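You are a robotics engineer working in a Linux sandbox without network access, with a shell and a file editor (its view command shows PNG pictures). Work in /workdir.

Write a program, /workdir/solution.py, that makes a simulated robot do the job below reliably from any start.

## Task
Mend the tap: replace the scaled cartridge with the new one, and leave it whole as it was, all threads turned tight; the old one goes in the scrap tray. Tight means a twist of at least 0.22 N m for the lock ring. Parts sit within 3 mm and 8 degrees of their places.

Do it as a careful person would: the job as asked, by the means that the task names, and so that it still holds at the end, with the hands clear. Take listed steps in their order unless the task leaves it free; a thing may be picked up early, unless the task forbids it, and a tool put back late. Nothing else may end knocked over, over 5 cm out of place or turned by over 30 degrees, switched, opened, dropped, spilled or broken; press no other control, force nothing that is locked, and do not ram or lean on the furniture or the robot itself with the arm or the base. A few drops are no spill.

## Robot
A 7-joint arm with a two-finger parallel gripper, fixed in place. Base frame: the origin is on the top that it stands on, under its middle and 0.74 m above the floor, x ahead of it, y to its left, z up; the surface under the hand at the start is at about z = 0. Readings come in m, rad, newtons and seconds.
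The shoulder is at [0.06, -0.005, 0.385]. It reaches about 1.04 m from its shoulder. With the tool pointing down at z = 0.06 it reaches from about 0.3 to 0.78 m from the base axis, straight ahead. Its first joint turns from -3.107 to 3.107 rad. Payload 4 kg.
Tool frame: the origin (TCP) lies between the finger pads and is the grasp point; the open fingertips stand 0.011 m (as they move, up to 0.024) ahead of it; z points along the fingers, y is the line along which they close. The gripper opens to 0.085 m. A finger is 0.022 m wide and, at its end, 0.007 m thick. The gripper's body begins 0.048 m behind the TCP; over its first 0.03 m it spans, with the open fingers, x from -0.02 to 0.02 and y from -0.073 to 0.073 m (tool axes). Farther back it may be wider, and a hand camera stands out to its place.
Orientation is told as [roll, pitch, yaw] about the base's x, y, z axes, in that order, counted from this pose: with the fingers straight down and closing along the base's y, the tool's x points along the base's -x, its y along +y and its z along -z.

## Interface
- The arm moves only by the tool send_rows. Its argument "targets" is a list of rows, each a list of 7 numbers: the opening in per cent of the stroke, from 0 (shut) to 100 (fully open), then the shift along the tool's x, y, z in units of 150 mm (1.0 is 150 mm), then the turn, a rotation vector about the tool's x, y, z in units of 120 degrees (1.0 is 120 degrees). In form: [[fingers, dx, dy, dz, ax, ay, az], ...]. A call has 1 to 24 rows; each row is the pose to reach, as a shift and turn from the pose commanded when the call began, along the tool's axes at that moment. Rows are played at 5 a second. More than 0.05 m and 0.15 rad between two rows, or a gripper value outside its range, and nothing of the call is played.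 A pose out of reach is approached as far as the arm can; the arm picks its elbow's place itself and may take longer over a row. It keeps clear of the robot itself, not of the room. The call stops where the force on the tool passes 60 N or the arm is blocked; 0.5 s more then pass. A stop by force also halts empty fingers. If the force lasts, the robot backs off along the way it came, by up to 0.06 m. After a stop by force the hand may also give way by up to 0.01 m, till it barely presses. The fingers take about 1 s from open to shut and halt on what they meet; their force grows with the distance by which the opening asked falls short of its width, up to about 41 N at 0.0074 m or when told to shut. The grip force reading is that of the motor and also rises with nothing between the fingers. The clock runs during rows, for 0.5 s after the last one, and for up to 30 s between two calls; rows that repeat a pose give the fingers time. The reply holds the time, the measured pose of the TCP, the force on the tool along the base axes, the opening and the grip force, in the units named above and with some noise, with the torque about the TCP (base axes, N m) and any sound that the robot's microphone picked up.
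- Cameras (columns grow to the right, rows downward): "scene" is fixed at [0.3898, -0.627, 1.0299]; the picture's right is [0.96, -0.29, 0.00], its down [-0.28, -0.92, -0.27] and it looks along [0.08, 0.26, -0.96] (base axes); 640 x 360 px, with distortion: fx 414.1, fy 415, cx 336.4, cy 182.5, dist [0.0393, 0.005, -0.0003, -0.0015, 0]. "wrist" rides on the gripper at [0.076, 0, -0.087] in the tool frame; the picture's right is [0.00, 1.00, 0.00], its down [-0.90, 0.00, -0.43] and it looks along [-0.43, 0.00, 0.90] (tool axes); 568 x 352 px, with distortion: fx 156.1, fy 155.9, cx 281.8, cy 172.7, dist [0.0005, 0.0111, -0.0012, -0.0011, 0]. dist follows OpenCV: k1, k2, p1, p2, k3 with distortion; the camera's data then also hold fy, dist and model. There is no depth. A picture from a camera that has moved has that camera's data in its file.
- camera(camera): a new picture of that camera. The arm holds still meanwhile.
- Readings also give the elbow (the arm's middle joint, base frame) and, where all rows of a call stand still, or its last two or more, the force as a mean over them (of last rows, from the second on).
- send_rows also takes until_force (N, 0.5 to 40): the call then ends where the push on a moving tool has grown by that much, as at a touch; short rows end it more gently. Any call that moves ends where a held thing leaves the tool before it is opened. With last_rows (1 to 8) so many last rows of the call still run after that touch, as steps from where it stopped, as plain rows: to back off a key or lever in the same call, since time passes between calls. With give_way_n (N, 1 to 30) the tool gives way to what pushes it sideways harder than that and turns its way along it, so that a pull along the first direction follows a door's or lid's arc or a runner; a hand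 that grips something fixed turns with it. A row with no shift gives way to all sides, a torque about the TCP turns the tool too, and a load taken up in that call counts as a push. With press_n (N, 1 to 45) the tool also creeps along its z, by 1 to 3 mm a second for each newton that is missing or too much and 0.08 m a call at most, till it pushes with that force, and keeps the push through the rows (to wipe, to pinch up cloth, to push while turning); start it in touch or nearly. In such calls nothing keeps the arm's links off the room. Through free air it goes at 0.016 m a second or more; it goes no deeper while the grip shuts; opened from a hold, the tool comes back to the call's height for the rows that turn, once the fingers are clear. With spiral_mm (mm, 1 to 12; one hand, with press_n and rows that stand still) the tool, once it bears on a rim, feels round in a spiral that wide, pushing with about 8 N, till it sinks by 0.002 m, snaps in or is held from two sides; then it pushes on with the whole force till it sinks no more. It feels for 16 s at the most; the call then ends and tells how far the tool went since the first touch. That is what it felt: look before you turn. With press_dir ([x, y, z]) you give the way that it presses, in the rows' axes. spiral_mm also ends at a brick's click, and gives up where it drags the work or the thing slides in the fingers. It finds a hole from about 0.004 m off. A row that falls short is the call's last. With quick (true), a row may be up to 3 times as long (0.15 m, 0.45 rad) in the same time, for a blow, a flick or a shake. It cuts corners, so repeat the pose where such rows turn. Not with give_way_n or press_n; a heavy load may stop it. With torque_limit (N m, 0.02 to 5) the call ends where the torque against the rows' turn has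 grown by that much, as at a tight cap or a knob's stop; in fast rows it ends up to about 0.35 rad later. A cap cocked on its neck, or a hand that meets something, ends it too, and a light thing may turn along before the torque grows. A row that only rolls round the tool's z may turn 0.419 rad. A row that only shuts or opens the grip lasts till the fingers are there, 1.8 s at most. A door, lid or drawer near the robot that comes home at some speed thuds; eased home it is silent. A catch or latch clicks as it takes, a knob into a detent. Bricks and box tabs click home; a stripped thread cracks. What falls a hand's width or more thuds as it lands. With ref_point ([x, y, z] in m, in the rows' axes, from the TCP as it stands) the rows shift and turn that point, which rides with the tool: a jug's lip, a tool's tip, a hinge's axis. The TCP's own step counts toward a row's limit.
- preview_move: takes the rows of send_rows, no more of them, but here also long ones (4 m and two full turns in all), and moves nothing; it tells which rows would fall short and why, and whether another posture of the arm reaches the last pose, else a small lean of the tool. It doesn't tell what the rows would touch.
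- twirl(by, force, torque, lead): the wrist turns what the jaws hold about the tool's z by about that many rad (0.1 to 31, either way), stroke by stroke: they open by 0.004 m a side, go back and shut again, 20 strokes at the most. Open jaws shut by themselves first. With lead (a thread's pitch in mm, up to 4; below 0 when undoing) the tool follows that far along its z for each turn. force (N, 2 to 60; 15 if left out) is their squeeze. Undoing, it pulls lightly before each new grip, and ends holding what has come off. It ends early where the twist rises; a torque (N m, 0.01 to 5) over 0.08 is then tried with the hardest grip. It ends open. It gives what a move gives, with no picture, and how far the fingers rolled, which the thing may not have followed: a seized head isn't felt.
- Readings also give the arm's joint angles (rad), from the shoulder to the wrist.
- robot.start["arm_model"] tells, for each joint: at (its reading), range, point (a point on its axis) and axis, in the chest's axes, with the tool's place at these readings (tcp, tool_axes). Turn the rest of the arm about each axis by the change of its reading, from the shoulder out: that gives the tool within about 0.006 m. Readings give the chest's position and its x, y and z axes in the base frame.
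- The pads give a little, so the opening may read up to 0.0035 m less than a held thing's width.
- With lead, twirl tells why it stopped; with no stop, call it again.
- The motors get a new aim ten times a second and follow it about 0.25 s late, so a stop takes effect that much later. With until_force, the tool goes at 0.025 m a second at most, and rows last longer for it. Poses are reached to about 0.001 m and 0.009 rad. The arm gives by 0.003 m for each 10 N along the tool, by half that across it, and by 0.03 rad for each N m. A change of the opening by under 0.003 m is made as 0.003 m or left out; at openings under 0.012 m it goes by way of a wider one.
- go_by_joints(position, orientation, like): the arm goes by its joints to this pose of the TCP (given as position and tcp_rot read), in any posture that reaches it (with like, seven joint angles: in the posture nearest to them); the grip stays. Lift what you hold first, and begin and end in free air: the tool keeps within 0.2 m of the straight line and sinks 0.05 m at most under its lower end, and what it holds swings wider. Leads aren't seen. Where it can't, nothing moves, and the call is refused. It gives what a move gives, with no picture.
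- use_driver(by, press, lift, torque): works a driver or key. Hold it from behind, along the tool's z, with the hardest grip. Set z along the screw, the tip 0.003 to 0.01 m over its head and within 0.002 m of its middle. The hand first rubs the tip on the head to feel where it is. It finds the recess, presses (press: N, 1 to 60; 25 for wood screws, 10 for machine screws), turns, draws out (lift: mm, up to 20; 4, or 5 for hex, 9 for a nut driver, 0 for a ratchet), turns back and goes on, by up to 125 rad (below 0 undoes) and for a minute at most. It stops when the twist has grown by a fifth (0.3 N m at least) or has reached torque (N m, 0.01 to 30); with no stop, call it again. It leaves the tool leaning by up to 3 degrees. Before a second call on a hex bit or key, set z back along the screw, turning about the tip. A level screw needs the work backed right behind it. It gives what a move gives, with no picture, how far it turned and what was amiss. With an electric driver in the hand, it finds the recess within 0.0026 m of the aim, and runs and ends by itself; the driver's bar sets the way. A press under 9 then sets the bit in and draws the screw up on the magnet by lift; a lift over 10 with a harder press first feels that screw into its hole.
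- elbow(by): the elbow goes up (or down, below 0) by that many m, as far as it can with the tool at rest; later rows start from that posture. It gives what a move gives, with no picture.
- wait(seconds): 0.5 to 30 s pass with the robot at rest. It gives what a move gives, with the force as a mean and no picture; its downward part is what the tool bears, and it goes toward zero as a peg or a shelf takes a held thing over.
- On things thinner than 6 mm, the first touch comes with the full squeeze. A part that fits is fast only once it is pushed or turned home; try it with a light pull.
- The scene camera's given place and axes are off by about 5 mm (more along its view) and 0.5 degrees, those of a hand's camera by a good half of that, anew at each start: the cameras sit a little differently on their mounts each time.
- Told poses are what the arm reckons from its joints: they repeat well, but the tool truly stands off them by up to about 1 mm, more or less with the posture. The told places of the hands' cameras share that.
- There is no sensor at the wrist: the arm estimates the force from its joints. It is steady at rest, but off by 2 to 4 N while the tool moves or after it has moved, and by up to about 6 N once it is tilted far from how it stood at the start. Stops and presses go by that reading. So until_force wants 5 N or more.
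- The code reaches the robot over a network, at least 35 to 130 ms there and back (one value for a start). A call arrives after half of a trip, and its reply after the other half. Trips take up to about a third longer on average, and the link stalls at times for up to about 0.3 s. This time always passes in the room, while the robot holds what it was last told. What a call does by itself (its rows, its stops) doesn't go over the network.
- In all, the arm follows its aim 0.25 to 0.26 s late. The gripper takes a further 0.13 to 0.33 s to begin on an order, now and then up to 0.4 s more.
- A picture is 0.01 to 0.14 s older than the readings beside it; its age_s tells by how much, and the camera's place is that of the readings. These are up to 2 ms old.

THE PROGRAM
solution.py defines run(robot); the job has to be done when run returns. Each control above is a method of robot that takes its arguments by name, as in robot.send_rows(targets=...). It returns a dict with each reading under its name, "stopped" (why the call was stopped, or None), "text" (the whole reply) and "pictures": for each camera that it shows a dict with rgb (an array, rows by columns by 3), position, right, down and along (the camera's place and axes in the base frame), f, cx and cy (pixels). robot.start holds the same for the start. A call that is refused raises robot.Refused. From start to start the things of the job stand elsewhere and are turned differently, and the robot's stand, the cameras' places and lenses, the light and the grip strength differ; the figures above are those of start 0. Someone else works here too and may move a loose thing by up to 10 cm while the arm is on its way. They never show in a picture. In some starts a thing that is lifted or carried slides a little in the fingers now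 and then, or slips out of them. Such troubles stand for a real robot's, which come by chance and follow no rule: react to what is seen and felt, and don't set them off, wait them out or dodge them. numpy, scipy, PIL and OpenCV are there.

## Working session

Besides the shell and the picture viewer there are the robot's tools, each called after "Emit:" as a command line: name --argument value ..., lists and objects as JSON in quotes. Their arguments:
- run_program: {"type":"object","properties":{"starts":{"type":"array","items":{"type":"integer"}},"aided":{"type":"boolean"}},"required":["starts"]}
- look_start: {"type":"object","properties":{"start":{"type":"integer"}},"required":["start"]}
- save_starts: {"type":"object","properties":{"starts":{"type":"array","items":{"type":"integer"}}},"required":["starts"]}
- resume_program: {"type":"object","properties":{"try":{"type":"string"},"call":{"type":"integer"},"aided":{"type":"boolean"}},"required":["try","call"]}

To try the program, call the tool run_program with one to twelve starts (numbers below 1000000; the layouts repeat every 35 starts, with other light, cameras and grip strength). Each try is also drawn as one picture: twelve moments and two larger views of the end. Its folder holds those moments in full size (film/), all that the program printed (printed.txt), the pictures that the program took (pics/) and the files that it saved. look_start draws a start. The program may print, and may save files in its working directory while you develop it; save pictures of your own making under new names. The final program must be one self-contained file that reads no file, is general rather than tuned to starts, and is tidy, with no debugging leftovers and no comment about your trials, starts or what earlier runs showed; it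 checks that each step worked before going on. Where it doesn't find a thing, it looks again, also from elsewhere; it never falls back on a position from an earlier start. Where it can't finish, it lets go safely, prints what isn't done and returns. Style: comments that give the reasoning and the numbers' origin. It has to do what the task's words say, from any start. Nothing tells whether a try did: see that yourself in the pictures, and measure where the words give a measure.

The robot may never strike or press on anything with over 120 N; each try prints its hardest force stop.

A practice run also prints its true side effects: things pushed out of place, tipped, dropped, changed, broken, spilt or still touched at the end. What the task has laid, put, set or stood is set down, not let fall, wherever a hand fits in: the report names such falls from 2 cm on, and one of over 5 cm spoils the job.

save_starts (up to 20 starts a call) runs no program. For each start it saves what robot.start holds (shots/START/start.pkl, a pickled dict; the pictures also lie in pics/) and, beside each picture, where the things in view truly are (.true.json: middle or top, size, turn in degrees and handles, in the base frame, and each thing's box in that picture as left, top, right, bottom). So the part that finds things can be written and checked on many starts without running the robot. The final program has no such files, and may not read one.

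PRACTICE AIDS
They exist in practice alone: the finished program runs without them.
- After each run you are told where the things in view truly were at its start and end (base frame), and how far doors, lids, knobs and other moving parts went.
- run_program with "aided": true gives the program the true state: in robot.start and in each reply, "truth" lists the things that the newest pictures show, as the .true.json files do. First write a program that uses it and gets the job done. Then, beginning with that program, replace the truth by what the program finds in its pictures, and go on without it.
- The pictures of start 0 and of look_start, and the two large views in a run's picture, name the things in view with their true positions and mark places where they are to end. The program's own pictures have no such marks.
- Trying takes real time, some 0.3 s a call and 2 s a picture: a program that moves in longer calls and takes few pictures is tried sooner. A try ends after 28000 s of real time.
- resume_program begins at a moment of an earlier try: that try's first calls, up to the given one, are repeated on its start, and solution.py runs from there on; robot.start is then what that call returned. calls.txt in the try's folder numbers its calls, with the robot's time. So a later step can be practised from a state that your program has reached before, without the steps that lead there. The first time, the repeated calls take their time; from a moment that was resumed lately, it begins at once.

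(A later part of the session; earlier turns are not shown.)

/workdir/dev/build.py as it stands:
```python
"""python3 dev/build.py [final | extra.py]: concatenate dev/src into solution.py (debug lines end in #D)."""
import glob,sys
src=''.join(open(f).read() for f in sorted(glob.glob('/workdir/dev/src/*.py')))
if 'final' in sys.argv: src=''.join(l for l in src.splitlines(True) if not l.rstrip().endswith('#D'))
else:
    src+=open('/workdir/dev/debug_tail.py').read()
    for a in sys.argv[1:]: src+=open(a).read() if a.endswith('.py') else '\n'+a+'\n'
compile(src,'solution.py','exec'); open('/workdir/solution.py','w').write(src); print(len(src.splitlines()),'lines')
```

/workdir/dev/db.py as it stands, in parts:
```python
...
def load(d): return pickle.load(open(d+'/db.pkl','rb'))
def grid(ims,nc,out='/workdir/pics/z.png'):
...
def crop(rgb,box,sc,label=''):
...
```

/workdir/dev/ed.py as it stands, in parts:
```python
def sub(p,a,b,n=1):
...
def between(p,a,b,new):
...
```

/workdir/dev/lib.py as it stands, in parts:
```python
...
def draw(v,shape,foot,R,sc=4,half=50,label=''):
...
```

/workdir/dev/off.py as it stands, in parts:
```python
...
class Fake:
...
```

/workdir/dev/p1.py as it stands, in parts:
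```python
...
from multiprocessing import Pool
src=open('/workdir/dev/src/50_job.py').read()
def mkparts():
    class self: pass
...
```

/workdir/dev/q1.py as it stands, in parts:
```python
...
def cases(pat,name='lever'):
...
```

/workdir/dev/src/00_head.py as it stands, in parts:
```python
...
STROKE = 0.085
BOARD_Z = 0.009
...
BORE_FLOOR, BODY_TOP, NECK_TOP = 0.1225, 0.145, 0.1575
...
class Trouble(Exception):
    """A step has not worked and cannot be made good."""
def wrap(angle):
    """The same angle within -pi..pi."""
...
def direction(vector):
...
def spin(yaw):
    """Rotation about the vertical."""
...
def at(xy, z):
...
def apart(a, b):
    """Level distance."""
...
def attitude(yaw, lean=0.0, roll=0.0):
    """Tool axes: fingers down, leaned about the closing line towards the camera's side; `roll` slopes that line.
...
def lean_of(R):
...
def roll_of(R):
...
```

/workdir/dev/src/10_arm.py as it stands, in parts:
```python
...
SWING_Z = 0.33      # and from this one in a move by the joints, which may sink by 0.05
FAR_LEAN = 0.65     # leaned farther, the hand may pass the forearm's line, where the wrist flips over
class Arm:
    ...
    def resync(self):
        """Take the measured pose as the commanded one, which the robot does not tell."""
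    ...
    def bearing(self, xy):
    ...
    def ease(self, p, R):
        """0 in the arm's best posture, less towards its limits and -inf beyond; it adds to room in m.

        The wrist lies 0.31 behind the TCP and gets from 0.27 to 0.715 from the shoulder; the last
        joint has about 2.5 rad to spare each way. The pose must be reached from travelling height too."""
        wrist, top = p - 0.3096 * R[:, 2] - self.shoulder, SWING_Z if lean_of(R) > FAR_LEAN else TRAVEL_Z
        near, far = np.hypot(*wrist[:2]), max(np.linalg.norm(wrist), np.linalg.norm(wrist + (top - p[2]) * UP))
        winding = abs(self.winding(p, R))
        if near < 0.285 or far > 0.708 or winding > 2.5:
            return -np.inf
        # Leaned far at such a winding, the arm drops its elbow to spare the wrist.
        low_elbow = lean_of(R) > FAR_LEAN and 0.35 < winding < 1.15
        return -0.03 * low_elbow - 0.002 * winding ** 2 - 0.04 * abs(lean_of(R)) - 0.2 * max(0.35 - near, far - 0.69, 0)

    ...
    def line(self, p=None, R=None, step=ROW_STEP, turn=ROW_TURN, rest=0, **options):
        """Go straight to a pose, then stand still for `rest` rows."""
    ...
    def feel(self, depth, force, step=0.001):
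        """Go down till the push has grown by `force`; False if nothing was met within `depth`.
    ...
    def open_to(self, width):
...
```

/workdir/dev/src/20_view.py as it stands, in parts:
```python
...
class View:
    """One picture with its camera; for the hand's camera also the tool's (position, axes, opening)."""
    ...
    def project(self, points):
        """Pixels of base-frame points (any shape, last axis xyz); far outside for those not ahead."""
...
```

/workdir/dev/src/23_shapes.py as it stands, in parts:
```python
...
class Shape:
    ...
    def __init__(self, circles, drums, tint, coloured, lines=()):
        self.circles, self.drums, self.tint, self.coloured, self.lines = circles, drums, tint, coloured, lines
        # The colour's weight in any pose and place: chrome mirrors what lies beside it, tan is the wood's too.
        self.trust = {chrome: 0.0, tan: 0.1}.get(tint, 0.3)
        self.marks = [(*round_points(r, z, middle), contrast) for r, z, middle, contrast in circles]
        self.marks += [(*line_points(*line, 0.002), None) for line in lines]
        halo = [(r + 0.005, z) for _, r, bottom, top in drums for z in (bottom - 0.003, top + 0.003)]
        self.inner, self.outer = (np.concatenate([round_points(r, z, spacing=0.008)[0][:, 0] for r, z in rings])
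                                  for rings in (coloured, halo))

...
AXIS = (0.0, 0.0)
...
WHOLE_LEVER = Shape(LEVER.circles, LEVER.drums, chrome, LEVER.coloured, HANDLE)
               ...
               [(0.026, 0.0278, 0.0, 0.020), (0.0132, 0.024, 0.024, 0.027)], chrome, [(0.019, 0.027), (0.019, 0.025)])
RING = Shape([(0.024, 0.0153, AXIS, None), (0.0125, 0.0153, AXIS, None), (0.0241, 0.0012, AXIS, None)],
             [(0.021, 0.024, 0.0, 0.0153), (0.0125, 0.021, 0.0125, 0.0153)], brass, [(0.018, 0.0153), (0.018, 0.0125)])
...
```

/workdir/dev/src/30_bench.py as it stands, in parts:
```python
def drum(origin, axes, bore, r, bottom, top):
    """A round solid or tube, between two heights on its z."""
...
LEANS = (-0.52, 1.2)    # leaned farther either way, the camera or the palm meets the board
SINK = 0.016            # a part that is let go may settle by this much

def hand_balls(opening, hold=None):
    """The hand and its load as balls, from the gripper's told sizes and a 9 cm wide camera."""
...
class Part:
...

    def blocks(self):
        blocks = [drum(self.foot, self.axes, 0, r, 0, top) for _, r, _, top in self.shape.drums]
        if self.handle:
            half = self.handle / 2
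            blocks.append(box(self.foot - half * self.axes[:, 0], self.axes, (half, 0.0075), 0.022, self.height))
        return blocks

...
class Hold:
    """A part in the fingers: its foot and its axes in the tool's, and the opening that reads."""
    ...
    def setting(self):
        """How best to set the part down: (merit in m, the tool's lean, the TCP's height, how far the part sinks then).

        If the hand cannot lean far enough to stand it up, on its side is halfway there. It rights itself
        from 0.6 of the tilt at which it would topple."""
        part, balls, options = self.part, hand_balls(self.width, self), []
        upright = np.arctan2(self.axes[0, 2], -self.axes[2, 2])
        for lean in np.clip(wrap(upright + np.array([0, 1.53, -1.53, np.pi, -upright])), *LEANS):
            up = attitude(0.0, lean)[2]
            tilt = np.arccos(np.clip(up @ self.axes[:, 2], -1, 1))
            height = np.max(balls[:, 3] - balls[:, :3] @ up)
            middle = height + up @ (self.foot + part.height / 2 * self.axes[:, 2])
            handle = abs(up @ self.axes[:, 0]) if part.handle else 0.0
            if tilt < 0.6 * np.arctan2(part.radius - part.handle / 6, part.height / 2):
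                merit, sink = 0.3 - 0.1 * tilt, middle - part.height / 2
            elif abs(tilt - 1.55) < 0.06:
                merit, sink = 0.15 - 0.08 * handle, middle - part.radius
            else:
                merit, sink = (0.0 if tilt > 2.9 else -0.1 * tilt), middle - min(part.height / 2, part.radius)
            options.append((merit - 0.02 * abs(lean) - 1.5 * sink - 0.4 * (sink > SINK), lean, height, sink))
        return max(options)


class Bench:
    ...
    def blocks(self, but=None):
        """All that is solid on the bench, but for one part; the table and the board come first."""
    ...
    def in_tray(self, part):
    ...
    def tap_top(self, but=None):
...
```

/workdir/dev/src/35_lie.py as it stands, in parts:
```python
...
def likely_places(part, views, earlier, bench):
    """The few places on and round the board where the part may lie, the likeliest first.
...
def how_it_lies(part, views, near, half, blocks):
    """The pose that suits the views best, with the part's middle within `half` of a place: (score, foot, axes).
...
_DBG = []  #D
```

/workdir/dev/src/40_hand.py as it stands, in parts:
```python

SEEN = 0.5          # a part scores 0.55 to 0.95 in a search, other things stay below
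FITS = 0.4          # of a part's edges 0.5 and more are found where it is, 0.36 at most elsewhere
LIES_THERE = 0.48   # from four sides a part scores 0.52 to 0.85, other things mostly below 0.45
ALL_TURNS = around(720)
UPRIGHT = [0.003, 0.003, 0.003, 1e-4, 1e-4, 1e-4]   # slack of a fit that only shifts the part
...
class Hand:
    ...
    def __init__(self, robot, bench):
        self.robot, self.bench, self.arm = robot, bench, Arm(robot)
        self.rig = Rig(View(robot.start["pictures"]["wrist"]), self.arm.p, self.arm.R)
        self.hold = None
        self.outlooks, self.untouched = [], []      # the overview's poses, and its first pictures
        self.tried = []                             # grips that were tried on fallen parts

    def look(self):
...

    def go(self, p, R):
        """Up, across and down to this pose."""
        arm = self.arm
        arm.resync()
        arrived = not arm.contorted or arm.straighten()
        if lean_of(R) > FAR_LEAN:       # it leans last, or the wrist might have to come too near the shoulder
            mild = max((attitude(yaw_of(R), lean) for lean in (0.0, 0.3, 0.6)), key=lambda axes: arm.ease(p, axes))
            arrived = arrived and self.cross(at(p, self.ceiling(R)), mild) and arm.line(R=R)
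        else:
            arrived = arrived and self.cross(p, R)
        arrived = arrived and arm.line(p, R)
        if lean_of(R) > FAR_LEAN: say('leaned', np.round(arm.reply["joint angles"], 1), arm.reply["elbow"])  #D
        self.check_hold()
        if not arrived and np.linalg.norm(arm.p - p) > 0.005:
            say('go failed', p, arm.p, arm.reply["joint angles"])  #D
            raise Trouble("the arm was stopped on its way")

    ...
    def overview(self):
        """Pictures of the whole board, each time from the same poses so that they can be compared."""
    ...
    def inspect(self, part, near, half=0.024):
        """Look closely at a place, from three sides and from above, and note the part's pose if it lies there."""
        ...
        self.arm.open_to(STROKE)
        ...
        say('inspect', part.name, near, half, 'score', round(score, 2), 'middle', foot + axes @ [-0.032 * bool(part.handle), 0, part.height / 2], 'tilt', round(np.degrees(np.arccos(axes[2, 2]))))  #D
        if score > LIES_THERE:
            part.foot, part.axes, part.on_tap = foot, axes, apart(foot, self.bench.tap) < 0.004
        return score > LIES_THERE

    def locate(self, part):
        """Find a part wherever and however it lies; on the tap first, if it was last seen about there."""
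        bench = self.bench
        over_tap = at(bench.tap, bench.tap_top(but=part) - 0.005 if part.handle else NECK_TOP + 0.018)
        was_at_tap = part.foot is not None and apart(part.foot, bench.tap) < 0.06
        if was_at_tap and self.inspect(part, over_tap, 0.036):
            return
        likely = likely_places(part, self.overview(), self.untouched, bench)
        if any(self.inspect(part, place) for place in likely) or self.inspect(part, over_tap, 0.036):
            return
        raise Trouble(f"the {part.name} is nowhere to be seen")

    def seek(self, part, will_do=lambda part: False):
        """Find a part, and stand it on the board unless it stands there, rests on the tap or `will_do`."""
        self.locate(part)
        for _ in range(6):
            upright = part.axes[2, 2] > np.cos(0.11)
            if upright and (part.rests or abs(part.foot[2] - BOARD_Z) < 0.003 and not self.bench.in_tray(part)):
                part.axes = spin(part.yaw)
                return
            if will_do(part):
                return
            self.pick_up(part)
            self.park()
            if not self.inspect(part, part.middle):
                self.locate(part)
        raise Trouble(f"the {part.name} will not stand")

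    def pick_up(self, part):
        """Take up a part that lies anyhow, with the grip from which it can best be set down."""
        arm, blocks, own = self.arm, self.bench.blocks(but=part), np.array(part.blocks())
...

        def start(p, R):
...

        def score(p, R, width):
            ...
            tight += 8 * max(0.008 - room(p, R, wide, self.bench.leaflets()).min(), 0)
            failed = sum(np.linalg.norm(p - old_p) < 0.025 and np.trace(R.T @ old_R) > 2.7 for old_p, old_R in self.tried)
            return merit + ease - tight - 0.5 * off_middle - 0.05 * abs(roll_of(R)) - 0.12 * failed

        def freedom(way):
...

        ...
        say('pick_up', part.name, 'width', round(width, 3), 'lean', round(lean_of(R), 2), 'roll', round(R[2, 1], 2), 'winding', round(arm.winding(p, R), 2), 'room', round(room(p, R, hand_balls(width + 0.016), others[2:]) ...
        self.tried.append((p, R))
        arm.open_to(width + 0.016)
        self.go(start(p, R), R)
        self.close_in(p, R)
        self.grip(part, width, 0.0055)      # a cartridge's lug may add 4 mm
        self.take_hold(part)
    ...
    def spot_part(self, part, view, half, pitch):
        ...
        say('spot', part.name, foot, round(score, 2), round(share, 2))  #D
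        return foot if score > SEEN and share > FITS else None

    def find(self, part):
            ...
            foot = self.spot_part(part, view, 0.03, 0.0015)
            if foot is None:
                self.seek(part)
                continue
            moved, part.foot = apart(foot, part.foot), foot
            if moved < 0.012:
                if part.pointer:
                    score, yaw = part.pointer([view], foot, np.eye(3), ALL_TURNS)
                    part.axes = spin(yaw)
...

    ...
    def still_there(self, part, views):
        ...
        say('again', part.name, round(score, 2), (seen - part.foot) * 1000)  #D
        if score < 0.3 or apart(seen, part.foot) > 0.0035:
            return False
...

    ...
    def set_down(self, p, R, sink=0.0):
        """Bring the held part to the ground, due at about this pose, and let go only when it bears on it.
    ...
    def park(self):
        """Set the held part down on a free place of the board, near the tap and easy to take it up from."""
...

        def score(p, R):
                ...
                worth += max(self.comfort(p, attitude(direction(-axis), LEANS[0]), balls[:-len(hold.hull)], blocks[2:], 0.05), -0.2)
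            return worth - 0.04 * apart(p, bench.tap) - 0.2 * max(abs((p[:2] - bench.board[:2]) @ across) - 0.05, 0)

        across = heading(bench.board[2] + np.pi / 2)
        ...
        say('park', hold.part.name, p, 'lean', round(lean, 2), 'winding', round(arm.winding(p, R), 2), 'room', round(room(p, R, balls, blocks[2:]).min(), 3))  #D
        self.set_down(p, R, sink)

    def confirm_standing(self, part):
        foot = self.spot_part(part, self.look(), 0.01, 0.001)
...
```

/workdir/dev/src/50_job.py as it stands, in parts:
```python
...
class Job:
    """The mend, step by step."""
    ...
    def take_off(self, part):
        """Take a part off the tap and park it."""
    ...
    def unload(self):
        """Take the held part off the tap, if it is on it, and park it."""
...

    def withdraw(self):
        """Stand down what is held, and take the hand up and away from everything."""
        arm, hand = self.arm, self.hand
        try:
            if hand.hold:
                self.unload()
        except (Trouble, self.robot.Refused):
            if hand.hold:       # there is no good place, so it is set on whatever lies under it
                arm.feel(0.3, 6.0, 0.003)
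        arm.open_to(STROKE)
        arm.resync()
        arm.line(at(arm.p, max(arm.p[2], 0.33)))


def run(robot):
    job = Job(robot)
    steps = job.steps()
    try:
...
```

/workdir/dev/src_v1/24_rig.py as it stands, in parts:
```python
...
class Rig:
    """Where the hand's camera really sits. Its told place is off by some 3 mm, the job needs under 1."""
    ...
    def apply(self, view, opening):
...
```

```bash
cd /workdir && cat > dev/q3.py <<'E'
"""offline how_it_lies on logged cases: q3.py part [mintilt maxtilt]"""
exec(open('/workdir/dev/off.py').read())
import lib; _DBG=lib._DBG; lib.say=lambda *a:None
C=pickle.load(open('/workdir/dev/cases.pkl','rb'))
def here(c): return c['T'] is not None and np.abs(np.array(c['T']['centre'])-c['near']).max()<c['half']+(.03 if c['part']=='lever' else .003)
AT={'lever':'lever','shroud':'shroud','lock':'ring','scaled':'old','new':'new'}
NM={'lever':'tap lever','shroud':'dome shroud','ring':'lock ring','old':'scaled cartridge','new':'cartridge'}
def setup(c):
    j=Job(Fake()); b=j.bench; b.tap,b.board,b.tray=c['tap'],c['board'],c['tray']
    for a,n in NM.items():
        p=getattr(j,a); t=c['others'].get(n); p.on_tap=False
        if t and t['tilt']<5 and np.hypot(*(np.array(t['centre'][:2])-b.tap[:2]))<(.04 if a=='lever' else .01): p.foot,p.axes,p.on_tap=at(b.tap,p.seat),spin(b.tap[2]),True
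    rig=Rig.__new__(Rig); rig.__dict__.update(c['rig']); views=[]
    for P in c['pics']:
        P=dict(P); P['rgb']=cv2.imdecode(P['rgb'],1); views.append(rig.apply(View(P),P['opening']))
    return j,getattr(j,AT[c['part']]),views
if __name__=='__main__':
    lo,hi=(map(float,sys.argv[2:4]) if len(sys.argv)>3 else (-2,181)); ims=[]
    for c in C:
        tt=c['T']['tilt'] if here(c) else -1
        if c['part']!=sys.argv[1] or not lo<=tt<=hi: continue
        j,part,views=setup(c)
        s,f,R=how_it_lies(part,views,c['near'],c['half'],j.bench.blocks(but=part))
        flip=max([p[0] for p in _DBG[1:] if p[2][:,2]@R[:,2]<-.8]+[0]); other=max([p[0] for p in _DBG[1:] if abs(p[2][:,2]@R[:,2])<.9]+[0])
        e=np.linalg.norm(f+R@[-.032*bool(part.handle),0,part.height/2]-c['T']['centre'])*1000 if tt>=0 else 0
        print(c['run'],c['n'],f'true {tt:.0f} got {np.degrees(np.arccos(R[2,2])):.0f} e{e:.0f} was {c["score"]} now {s:.2f} flip {flip:.2f} other {other:.2f}',R[:,2].round(1))
        if len(ims)<16: ims+=[draw(v,WHOLE_LEVER if part.handle else part.shape,f,R,3,45) for v in views]
    grid(ims,4)
E
python3 - <<'E'
exec(open('/workdir/dev/ed.py').read())
sub('23_shapes.py','(0.0241, 0.0012, AXIS, None)],','(0.0241, 0.0012, AXIS, None),\n              (0.0208, 0.0, AXIS, None)],')
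E
cat dev/ed.py; OMP_NUM_THREADS=1 python3 dev/q3.py lock 45 135
```

```text
def sub(p,a,b,n=1):
    p='/workdir/dev/src/'+p; s=open(p).read(); assert s.count(a)>=1,(p,a); open(p,'w').write(s.replace(a,b) if n==0 else s.replace(a,b,n))
def between(p,a,b,new):
    p='/workdir/dev/src/'+p; s=open(p).read(); i=s.index(a); j=s.index(b,i) if b else len(s); open(p,'w').write(s[:i]+new+s[j:])
032_start18 53 true 90 got 87 e1 was 0.68 now 0.65 flip 0.61 other 0.44 [-1.  0.  0.]
032_start18 99 true 90 got 90 e2 was 0.68 now 0.67 flip 0.62 other 0.45 [-1. -0. -0.]
032_start18 137 true 90 got 91 e2 was 0.69 now 0.68 flip 0.62 other 0.43 [-1. -0. -0.]
032_start18 147 true 90 got 91 e2 was 0.72 now 0.72 flip 0.47 other 0.45 [-1. -0. -0.]
032_start18 151 true 90 got 90 e1 was 0.74 now 0.73 flip 0.65 other 0.46 [0.7 0.7 0. ]
```

View /workdir/pics/z.png

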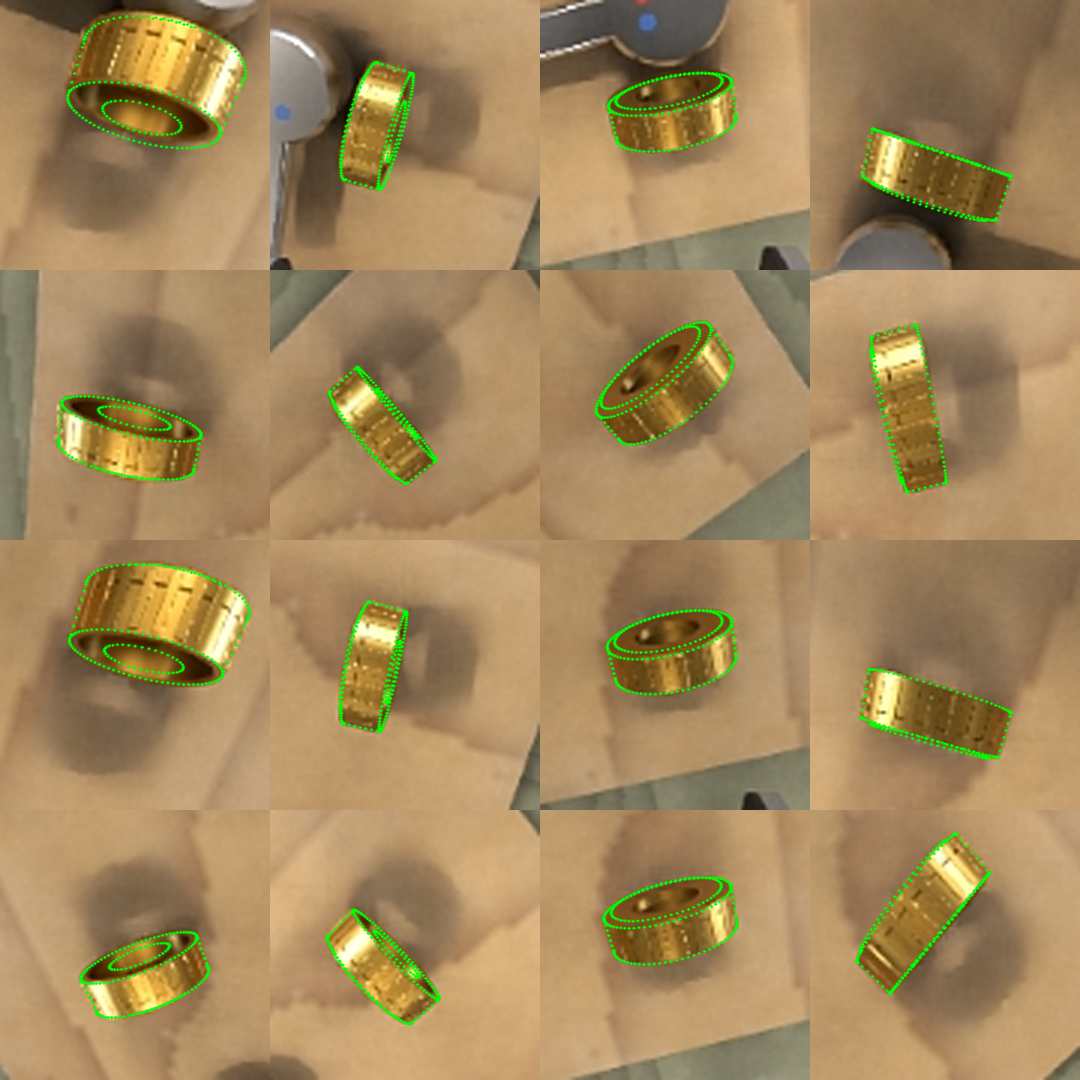

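```bash
cd /workdir && cat > dev/q4.py <<'E'
exec(open('/workdir/dev/q3.py').read().split("if __name__")[0])
ims=[]
for lo,hi,k in ((0,20,2),(160,181,2),(80,100,1)):
    for c in [c for c in C if c['part']=='lock' and here(c) and lo<=c['T']['tilt']<=hi][-k:]:
        j,part,views=setup(c); print(c['run'],c['n'],c['T'])
        for v in views:
            x,y=v.project(np.array(c['T']['centre'])).round().astype(int); x=np.clip(x,40,520); y=np.clip(y,40,310)
            ims.append(crop(v.rgb.astype(np.uint8),(x-40,y-40,x+40,y+40),4))
grid(ims,4)
E
python3 dev/q4.py
```

```text
032_start8 35 {'name': 'lock ring', 'centre': [0.087, -0.495, 0.167], 'size': [0.047, 0.047, 0.015], 'yaw': 91.0, 'tilt': 16, 'foot_top_z': [0.151, 0.183]}
032_start8 39 {'name': 'lock ring', 'centre': [0.282, -0.585, 0.017], 'size': [0.047, 0.047, 0.015], 'yaw': 16.0, 'tilt': 0, 'foot_top_z': [0.009, 0.024]}
032_start18 95 {'name': 'lock ring', 'centre': [0.563, -0.414, 0.017], 'size': [0.047, 0.047, 0.015], 'yaw': 15.0, 'tilt': 180, 'foot_top_z': [0.009, 0.024]}
032_start18 103 {'name': 'lock ring', 'centre': [-0.045, -0.415, 0.017], 'size': [0.047, 0.047, 0.015], 'yaw': 129.0, 'tilt': 180, 'foot_top_z': [0.009, 0.024]}
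032_start18 151 {'name': 'lock ring', 'centre': [0.557, -0.42, 0.033], 'size': [0.047, 0.047, 0.015], 'yaw': 135.0, 'tilt': 90, 'foot_top_z': [0.001, 0.065]}
```

View /workdir/pics/z.png

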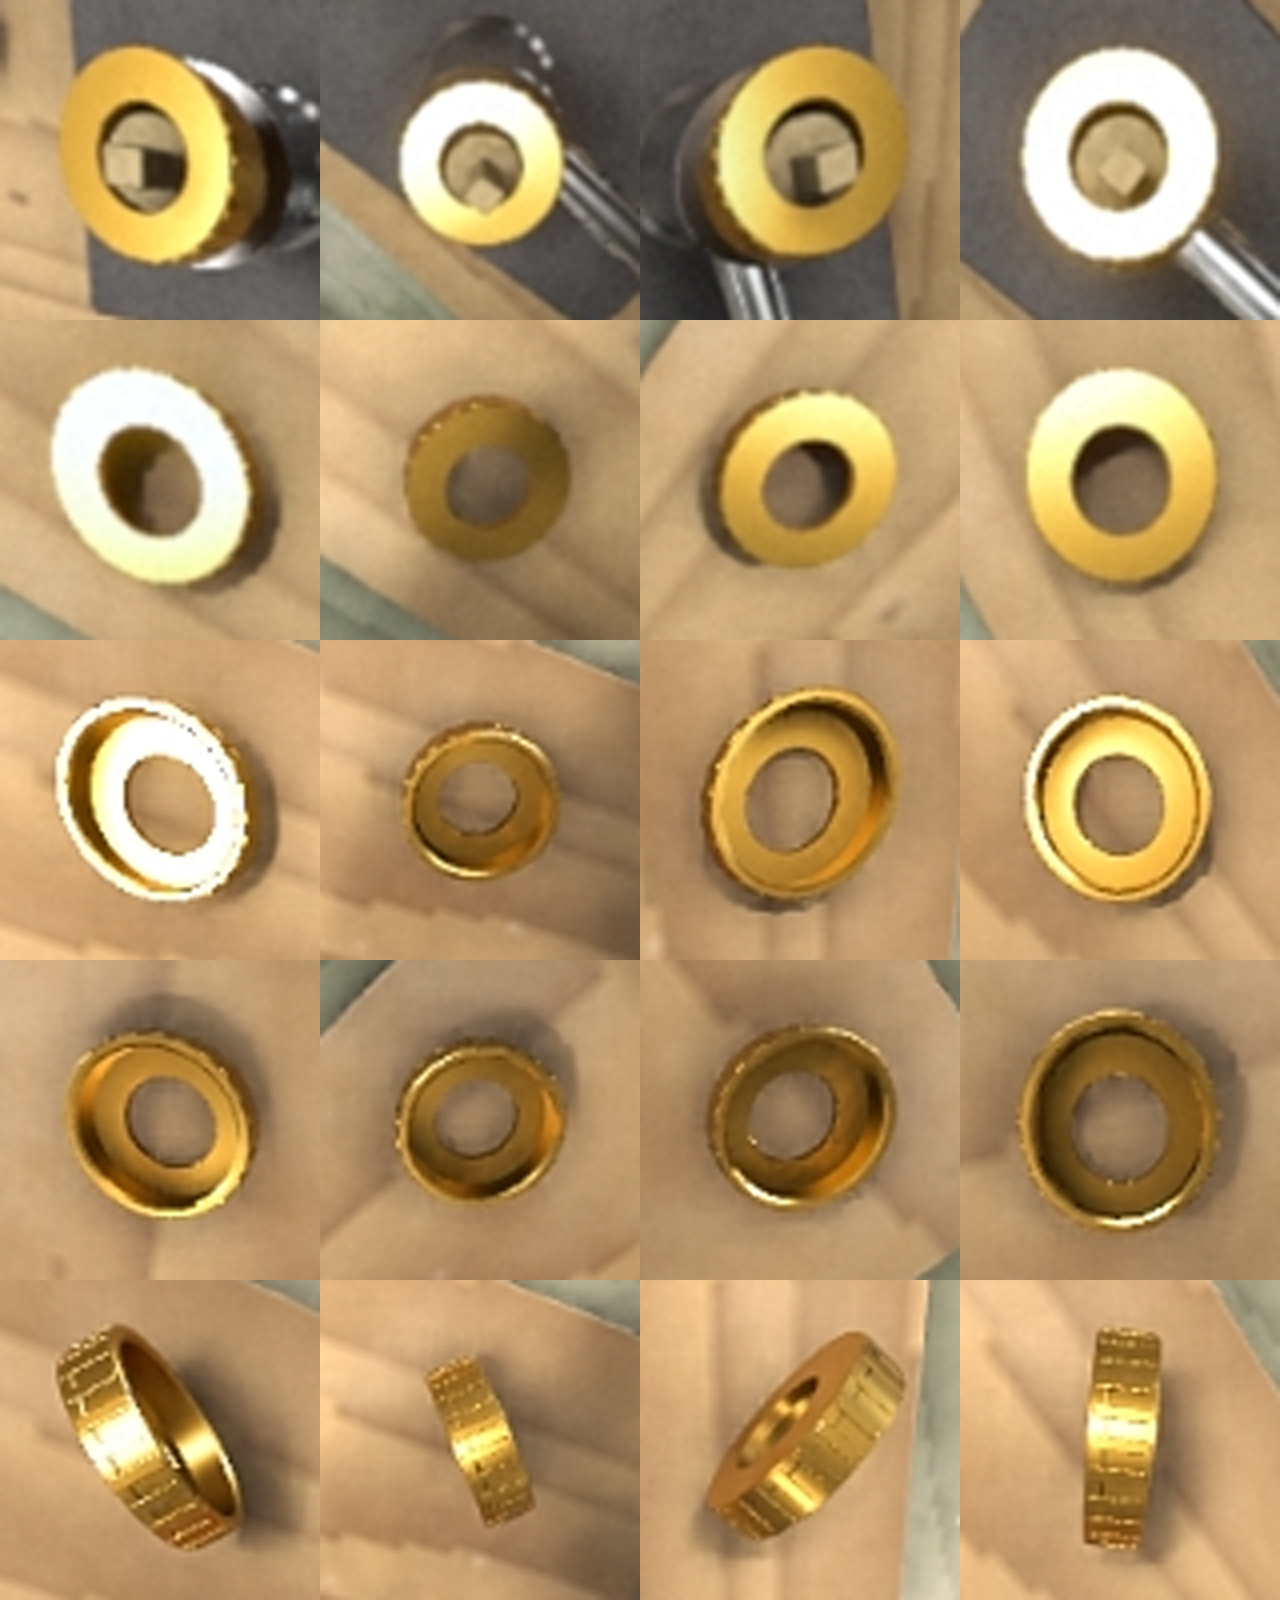

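```bash
cd /workdir && python3 - <<'E'
exec(open('/workdir/dev/ed.py').read())
sub('23_shapes.py','(0.0241, 0.0012, AXIS, None),\n              (0.0208, 0.0, AXIS, None)],','(0.0241, 0.0012, AXIS, None)],')
E
OMP_NUM_THREADS=1 python3 dev/q3.py scaled 20 181; cp pics/z.png pics/z1.png;  OMP_NUM_THREADS=1 python3 dev/q3.py scaled -2 20;  OMP_NUM_THREADS=1 python3 dev/q3.py new 20 181
```

```text
032_start8 75 true 90 got 90 e2 was 0.51 now 0.51 flip 0.00 other 0.00 [-0.6 -0.8 -0. ]
032_start8 85 true 90 got 88 e3 was 0.52 now 0.53 flip 0.00 other 0.34 [-0.6 -0.8  0. ]
032_start8 89 true 90 got 89 e3 was 0.46 now 0.47 flip 0.00 other 0.00 [-0.7 -0.7  0. ]
032_start8 99 true 90 got 89 e2 was 0.5 now 0.51 flip 0.00 other 0.30 [-0.7 -0.7  0. ]
028_start7 27 true 0 got 1 e2 was 0.67 now 0.68 flip 0.00 other 0.00 [0. 0. 1.]
032_start1 30 true 0 got 3 e1 was 0.64 now 0.64 flip 0.00 other 0.00 [0. 0. 1.]
032_start12 39 true 6 got 6 e2 was 0.7 now 0.69 flip 0.00 other 0.00 [0.1 0.1 1. ]
032_start12 43 true 0 got 0 e2 was 0.63 now 0.63 flip 0.00 other 0.00 [ 0. -0.  1.]
032_start12 54 true 0 got 0 e1 was 0.62 now 0.62 flip 0.00 other 0.35 [0. 0. 1.]
032_start12 87 true 0 got 0 e1 was 0.65 now 0.65 flip 0.00 other 0.00 [0. 0. 1.]
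032_start12 195 true 0 got 0 e1 was 0.64 now 0.63 flip 0.00 other 0.00 [ 0. -0.  1.]
032_start13 36 true 0 got 1 e2 was 0.68 now 0.68 flip 0.00 other 0.00 [-0. -0.  1.]
032_start13 145 true 0 got 0 e3 was 0.68 now 0.68 flip 0.00 other 0.00 [-0. -0.  1.]
032_start8 49 true -1 got 98 e0 was 0.28 now 0.28 flip 0.00 other 0.25 [-0.6 -0.8 -0.1]
032_start8 53 true -1 got 95 e0 was 0.28 now 0.27 flip 0.25 other 0.20 [-0.6 -0.8 -0.1]
032_start8 57 true -1 got 117 e0 was 0.26 now 0.26 flip 0.00 other 0.24 [ 0.7 -0.5 -0.5]
032_start8 61 true -1 got 145 e0 was 0.31 now 0.31 flip 0.00 other 0.00 [-0.3 -0.5 -0.8]
032_start8 65 true -1 got 0 e0 was 0.0 now 0.00 flip 0.00 other 0.00 [0. 0. 1.]
032_start8 103 true 0 got 0 e2 was 0.71 now 0.71 flip 0.00 other 0.38 [ 0. -0.  1.]
032_start8 114 true 0 got 0 e2 was 0.69 now 0.69 flip 0.31 other 0.31 [ 0. -0.  1.]
032_start8 212 true 0 got 0 e2 was 0.68 now 0.68 flip 0.36 other 0.00 [ 0. -0.  1.]
029_start5 47 true 90 got 91 e1 was 0.66 now 0.66 flip 0.44 other 0.00 [-0.7  0.7 -0. ]
029_start5 67 true 90 got 89 e2 was 0.69 now 0.69 flip 0.40 other 0.39 [-0.7  0.7  0. ]
029_start5 77 true 90 got 88 e2 was 0.69 now 0.69 flip 0.45 other 0.00 [-0.6  0.8  0. ]
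029_start5 81 true 90 got 91 e2 was 0.69 now 0.68 flip 0.44 other 0.37 [ 1. -0. -0.]
```

View /workdir/pics/z1.png

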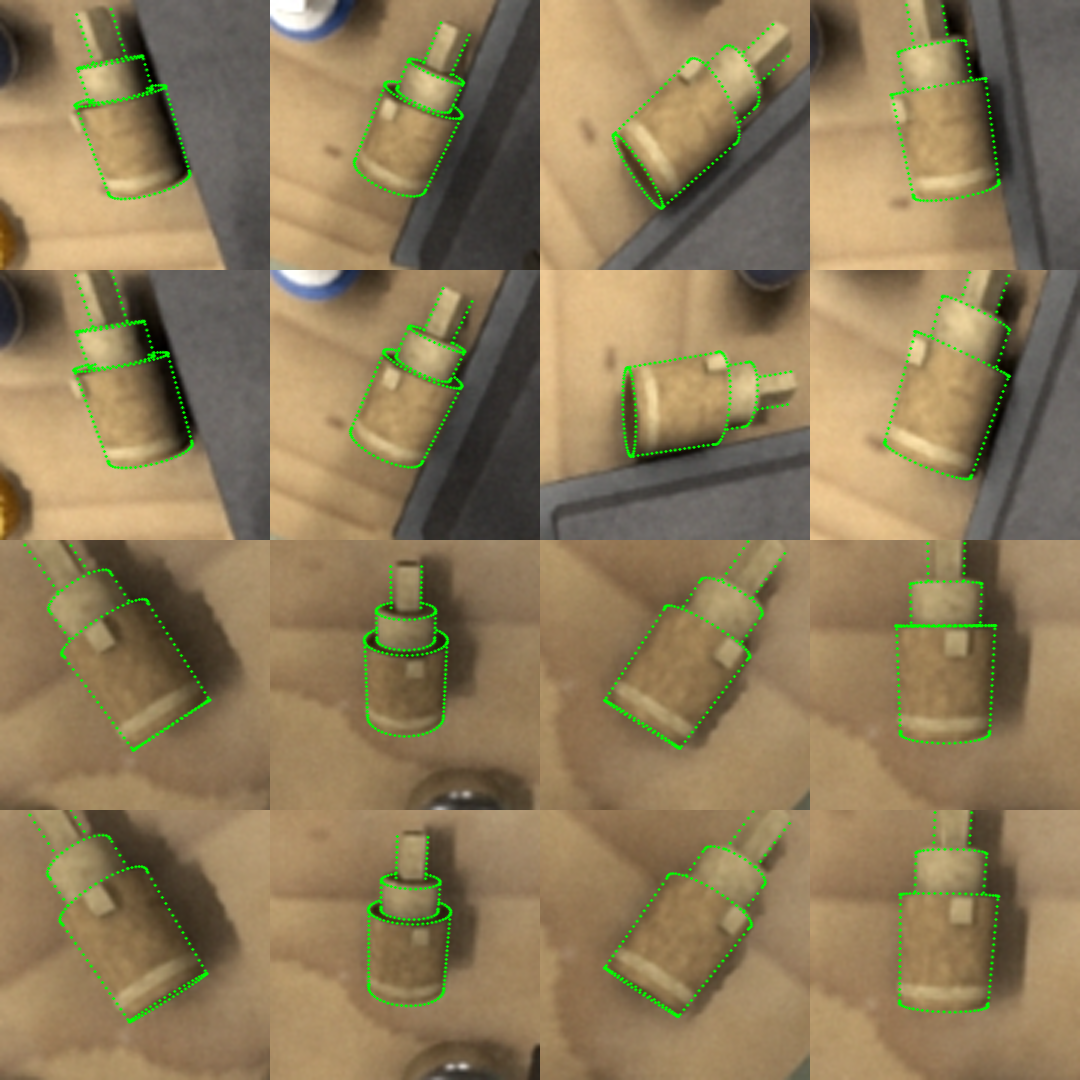

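```bash
cd /workdir && sed -n '/INJECT scaled/,/pick_up scaled/p' runs/032_start8/log.txt | cut -c1-230 | head -30
```

```text
422 #39 INJECT scaled cartridge 0.106 [0.0971, -0.5589, 0.2579] 0.0
425 #39 PRINT put the scaled cartridge in the tray: the scaled cartridge slipped out of the fingers
431 #40       truth scaled cartridge [0.077, -0.481, 0.176] -16.0 62
452 #45 likely [(0.59, [-0.13, -0.319, 0.023]), (0.59, [-0.113, -0.347, 0.023]), (0.52, [-0.196, -0.266, 0.023]), (0.38, [0.251, -0.588, 0.023])]
471 #49 inspect scaled cartridge [-0.1131 -0.3474  0.031 ] 0.024 score 0.28 middle [-0.1193 -0.3215  0.0214] tilt 98
498 #53 inspect scaled cartridge [-0.1303 -0.3192  0.031 ] 0.024 score 0.28 middle [-0.118  -0.3236  0.0269] tilt 95
522 #57 inspect scaled cartridge [ 0.0067 -0.4823  0.0757] 0.024 score 0.26 middle [ 0.0076 -0.466   0.0998] tilt 117
537 #58       truth scaled cartridge [0.171, -0.558, 0.027] 141.0 90
547 #61 inspect scaled cartridge [ 0.2507 -0.5879  0.031 ] 0.024 score 0.31 middle [ 0.2754 -0.5897  0.0446] tilt 145
568 #65 inspect scaled cartridge [ 0.0865 -0.493   0.1755] 0.036 score 0.0 middle [ 0.0865 -0.493   0.2095] tilt 0
568 #65 PRINT put the scaled cartridge in the tray: the scaled cartridge is nowhere to be seen
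604 #71 likely [(0.68, [0.163, -0.552, 0.023]), (0.63, [0.04, -0.414, 0.068]), (0.57, [0.004, -0.468, 0.068]), (0.56, [-0.125, -0.319, 0.023])]
623 #75 inspect scaled cartridge [ 0.1628 -0.5518  0.031 ] 0.024 score 0.51 middle [ 0.1708 -0.5573  0.0252] tilt 90
623 #75 pick_up scaled cartridge width 0.068 lean -0.4 roll -0.01 winding 0.67 room 0.0075
```

```bash
cd /workdir && python3 - <<'E'
exec(open('/workdir/dev/ed.py').read())
# acceptance
between('40_hand.py','SEEN = 0.5','ALL_TURNS','')
sub('23_shapes.py','''        self.trust = {chrome: 0.0, tan: 0.1}.get(tint, 0.3)
''','''        self.trust = {chrome: 0.0, tan: 0.1}.get(tint, 0.3)
        # Likeness and share of edges found average 0.52 to 0.9 on a part, under 0.45 on other things.
        # The scaled cartridge hardly stands out from the wood: 0.46 to 0.7 against 0.38.
        self.enough = 0.42 if tint is tan else 0.48
''')
sub('40_hand.py','''        if score > LIES_THERE:
            part.foot, part.axes, part.on_tap = foot, axes, apart(foot, self.bench.tap) < 0.004
        return score > LIES_THERE''','''        if score > part.shape.enough:
            part.foot, part.axes, part.on_tap = foot, axes, apart(foot, self.bench.tap) < 0.004
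        return score > part.shape.enough''')
sub('40_hand.py','return foot if score > SEEN and share > FITS else None','return foot if (score + share) / 2 > part.shape.enough + 0.03 else None    # one view proves less than four')
between('40_hand.py','    def locate(self, part):','    def pick_up(self','''    def locate(self, part):
        """Find a part wherever and however it lies. It may have caught on the tap, in the hand's way."""
        bench = self.bench
        over_tap = at(bench.tap, bench.tap_top(but=part) - 0.005 if part.handle else NECK_TOP + 0.018)
        if part.foot is not None and self.inspect(part, over_tap, 0.036):
            return
        if not any(self.inspect(part, place) for place in likely_places(part, self.overview(), self.untouched, bench)):
            raise Trouble(f"the {part.name} is nowhere to be seen")

    def seek(self, part, will_do=lambda part: False):
        """Find a part, and stand it on the board unless it stands there, rests on the tap or `will_do`."""
        self.locate(part)
        for _ in range(8):
            flat = abs(part.middle[2] - part.height / 2 - BOARD_Z) < 0.003 and not self.bench.in_tray(part)
            if abs(part.axes[2, 2]) > np.cos(0.11) and (flat or part.rests):
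                part.level()
                if part.axes[2, 2] > 0:
                    return
            if will_do(part):
                return
            self.pick_up(part)
            self.park()
            put = part.axes[:, 2]
            if not self.inspect(part, part.middle):
                self.locate(part)
            elif part.axes[:, 2] @ put < -0.8:      # on its side its ends look alike, and it cannot have turned over
                part.foot, part.axes = part.foot + part.height * part.axes[:, 2], part.axes * [1, -1, -1]
        raise Trouble(f"the {part.name} will not stand")

''')
sub('30_bench.py','''    def blocks(self):
        blocks = [drum(self.foot''','''    def level(self):
        """Take its axis to be plumb, whichever end is up."""
        middle, sense = self.middle, np.sign(self.axes[2, 2])
        self.axes = spin(self.yaw) * [1, sense, sense]
        self.foot = middle - self.height / 2 * self.axes[:, 2]

    def blocks(self):
        blocks = [drum(self.foot''')
# side setting
sub('30_bench.py','[0, 1.53, -1.53, np.pi, -upright]','[0, ON_SIDE, -ON_SIDE, np.pi, -upright]')
sub('30_bench.py','abs(tilt - 1.55) < 0.06','abs(tilt - ON_SIDE) < 0.02')
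sub('30_bench.py','''SINK = 0.016 ''','''ON_SIDE = 1.6           # a little past level: rocking down from the open end, a top-heavy part would fall over
SINK = 0.016 ''')
# far leans
sub('10_arm.py','''        if near < 0.285 or far > 0.708 or winding > 2.5:
            return -np.inf
''','''        first_joint = self.bearing(p) + wrap(direction(wrist) - self.bearing(p))
        if near < 0.285 or far > 0.708 or winding > 2.5 or lean_of(R) > FAR_LEAN and abs(first_joint) > 2.4:
            return -np.inf
''')
sub('40_hand.py','''        self.tried = []                             # grips that were tried on fallen parts
''','''        self.tried = []                             # grips on fallen parts, and poses that parking failed at
''')
sub('40_hand.py','''    def go(self, p, R):
''','''    def misgiving(self, p, R):
        """What it takes off a pose's worth that ones like it were tried before."""
        return 0.12 * sum(np.linalg.norm(p - old_p) < 0.025 and np.trace(R.T @ old_R) > 2.7 for old_p, old_R in self.tried)

    def go(self, p, R):
''')
sub('40_hand.py','''            failed = sum(np.linalg.norm(p - old_p) < 0.025 and np.trace(R.T @ old_R) > 2.7 for old_p, old_R in self.tried)
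            return merit + ease - tight - 0.5 * off_middle - 0.05 * abs(roll_of(R)) - 0.12 * failed
''','''            return merit + ease - tight - 0.5 * off_middle - 0.05 * abs(roll_of(R)) - self.misgiving(p, R)
''')
sub('40_hand.py','''            return worth - 0.04 * apart(p, bench.tap) - 0.2 * max(abs((p[:2] - bench.board[:2]) @ across) - 0.05, 0)
''','''            near_edge = max(abs((p[:2] - bench.board[:2]) @ across) - 0.05, 0)
            return worth - 0.04 * apart(p, bench.tap) - 0.2 * near_edge - self.misgiving(p, R)
''')
sub('40_hand.py','''        self.set_down(p, R, sink)

''','''        self.tried.append((p, R))
        self.set_down(p, R, sink)
        self.tried.pop()

''')
between('50_job.py','    def withdraw(self):','\n\ndef run(','''    def withdraw(self):
        """Stand down what is held, and take the hand up and away from everything."""
        arm, hand = self.arm, self.hand
        for _ in range(4):
            if hand.hold:
                try:
                    self.unload()
                except (Trouble, self.robot.Refused) as trouble:
                    print(f"stand down what is held: {trouble}")
        if hand.hold:       # there is no good place, so it is set on whatever lies under it
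            arm.feel(0.4, 6.0, 0.003)
        arm.open_to(STROKE)
        arm.resync()
        arm.line(at(arm.p, max(arm.p[2], SWING_Z)))
''')
E
grep -n "SEEN\|FITS\|LIES_THERE" dev/src/*; python3 - <<'E'
import re,glob
S=[]
for f in glob.glob('/workdir/runs/0[23][0-9]_start*/log.txt'):
    if int(f.split('/')[-2][:3])<24: continue
    for l in open(f):
        w=l.split()
        if len(w)>3 and w[2]=='spot':
            S.append((w[3],round((float(w[-2])+float(w[-1]))/2,2),w[-2],w[-1],f.split('/')[-2],w[1]))
for n in ('lever','shroud','lock','new','scaled'):
    x=sorted(s[1:] for s in S if s[0]==n); print(n,len(x),[s for s in x if s[0]<.6][:14])
E
```

```text
lever 123 [(0.1, '0.07', '0.12', '032_start18', '#180'), (0.11, '0.08', '0.13', '028_start7', '#72'), (0.25, '0.33', '0.17', '024_start17', '#36'), (0.25, '0.36', '0.14', '024_start17', '#42'), (0.26, '0.28', '0.24', '024_start17', '#52'), (0.26, '0.31', '0.21', '024_start17', '#27'), (0.27, '0.3', '0.24', '024_start17', '#39'), (0.27, '0.33', '0.2', '024_start17', '#70'), (0.27, '0.39', '0.15', '024_start17', '#40'), (0.28, '0.32', '0.23', '024_start17', '#61'), (0.28, '0.32', '0.23', '024_start17', '#78'), (0.28, '0.32', '0.24', '024_start17', '#44'), (0.28, '0.33', '0.23', '024_start17', '#53'), (0.28, '0.34', '0.21', '024_start17', '#55')]
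shroud 69 [(0.07, '0.05', '0.09', '032_start14', '#80'), (0.54, '0.5', '0.59', '024_start22', '#38'), (0.55, '0.48', '0.62', '024_start22', '#36'), (0.57, '0.52', '0.62', '024_start22', '#40'), (0.57, '0.55', '0.6', '024_start22', '#14')]
lock 70 [(0.11, '0.05', '0.16', '028_start1', '#42'), (0.36, '0.39', '0.33', '024_start14', '#30')]
new 87 [(0.11, '0.13', '0.08', '025_start108', '#40'), (0.14, '0.17', '0.11', '025_start104', '#8'), (0.14, '0.18', '0.1', '025_start104', '#9'), (0.15, '0.18', '0.13', '024_start2', '#8'), (0.15, '0.19', '0.1', '024_start13', '#14'), (0.15, '0.19', '0.12', '025_start107', '#9'), (0.16, '0.17', '0.14', '024_start13', '#13'), (0.16, '0.18', '0.15', '024_start13', '#12'), (0.17, '0.15', '0.19', '024_start2', '#9'), (0.17, '0.19', '0.14', '024_start13', '#10'), (0.17, '0.19', '0.14', '025_start107', '#8'), (0.17, '0.21', '0.14', '024_start13', '#11'), (0.18, '0.23', '0.13', '025_start105', '#8'), (0.21, '0.21', '0.2', '024_start13', '#9')]
scaled 123 []
```

```bash
cd /workdir && python3 - <<'E'
import re,glob
for f in sorted(glob.glob('/workdir/runs/0[23][0-9]_start*/log.txt')):
    if int(f.split('/')[-2][:3])<24: continue
    for l in open(f):
        w=l.split()
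        if len(w)>3 and w[2]=='spot' and .36<(float(w[-2])+float(w[-1]))/2<.6: print(f.split('/')[-2],l.strip())
E
cat runs/032_start7/calls.txt | sed -n 1,6p; grep -n "camera" runs/032_start7/calls.txt | sed -n '30,34p'
```

```text
024_start22 106 #14 spot shroud [-0.2554 -0.3005  0.009 ] 0.55 0.6
024_start22 599 #36 spot shroud [-0.2566 -0.2997  0.009 ] 0.48 0.62
024_start22 608 #38 spot shroud [-0.2566 -0.3     0.009 ] 0.5 0.59
024_start22 616 #40 spot shroud [-0.2564 -0.2997  0.009 ] 0.52 0.62
1 6.4 s send_rows
2 7.4 s send_rows
3 8.2 s send_rows
4 8.3 s camera
5 11.4 s send_rows
6 12.2 s send_rows
124:124 189.2 s camera
127:127 192.6 s camera
130:130 194.7 s camera
145:145 230.2 s camera
150:150 238.6 s camera
```

```bash
cd /workdir && python3 - <<'E'
exec(open('/workdir/dev/ed.py').read())
sub('40_hand.py','part.shape.enough + 0.03 else None    # one view proves less than four','part.shape.enough else None')
sub('40_hand.py','''            if foot is None:
                self.seek(part)
                continue
            moved, part.foot = apart(foot, part.foot), foot
            if moved < 0.012:
''','''            supposed = part.foot
            if foot is None:
                self.seek(part)
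            else:
                part.foot = foot
            if apart(part.foot, supposed) < (0.003 if foot is None else 0.012):
''')
sub('40_hand.py','part.pointer([view], foot, np.eye(3), ALL_TURNS)','part.pointer([view], part.foot, np.eye(3), ALL_TURNS)')
sub('40_hand.py','if score < 0.3 or apart(seen','if score < 0.6 * part.shape.enough or apart(seen')
E
cat > dev/x_side.py <<'E'
FORCE=[None]
_setting=Hold.setting
def setting(self):
    if FORCE[0] is None: return _setting(self)
    part, balls, options = self.part, hand_balls(self.width, self), []
    upright = np.arctan2(self.axes[0, 2], -self.axes[2, 2])
    for lean in np.clip(wrap(upright + np.array([FORCE[0], -FORCE[0]])), *LEANS):
        up = attitude(0.0, lean)[2]
        tilt = np.arccos(np.clip(up @ self.axes[:, 2], -1, 1))
        height = np.max(balls[:, 3] - balls[:, :3] @ up)
        sink = height + up @ (self.foot + part.height / 2 * self.axes[:, 2]) - part.radius
        options.append((0.15 - 8*abs(tilt-FORCE[0]) - 0.02 * abs(lean) - 1.5 * sink - 0.4 * (sink > SINK), lean, height, 0))
    return max(options)
Hold.setting=setting
def expt(self, part):
    hand=self.hand
    try: self.take_off(part)
    except Trouble: pass
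    self.arm.resync(); hand.locate(part)
    for T in TILTS:
        for _ in range(4):
            if part.axes[2,2]<-.9: break
            FORCE[0]=2.1 if part.axes[2,2]<.5 else 1.6
            try: hand.pick_up(part); hand.park()
            except Trouble as t: print(t)
            if not hand.inspect(part,part.middle): hand.locate(part)
        part.level(); FORCE[0]=T
        try: hand.pick_up(part); hand.park()
        except Trouble as t: print(t)
        put=np.degrees(np.arccos(part.axes[2,2]))
        if not hand.inspect(part,part.middle): hand.locate(part)
        print('RESULT',T,round(put,1),round(np.degrees(np.arccos(part.axes[2,2]))))
_steps=Job.steps
Job.steps=lambda self:_steps(self)[:3]+[('expt',self.shroud,lambda p:expt(self,p))]
E
python3 dev/build.py "DROPS=1" "RATE={'lev':0,'shr':1}" "SALT=3" "EARLY=0" "TILTS=[1.6,1.57,1.6,1.63,1.585,1.6,1.615,1.55]" dev/x_side.py
```

```text
2099 lines
```

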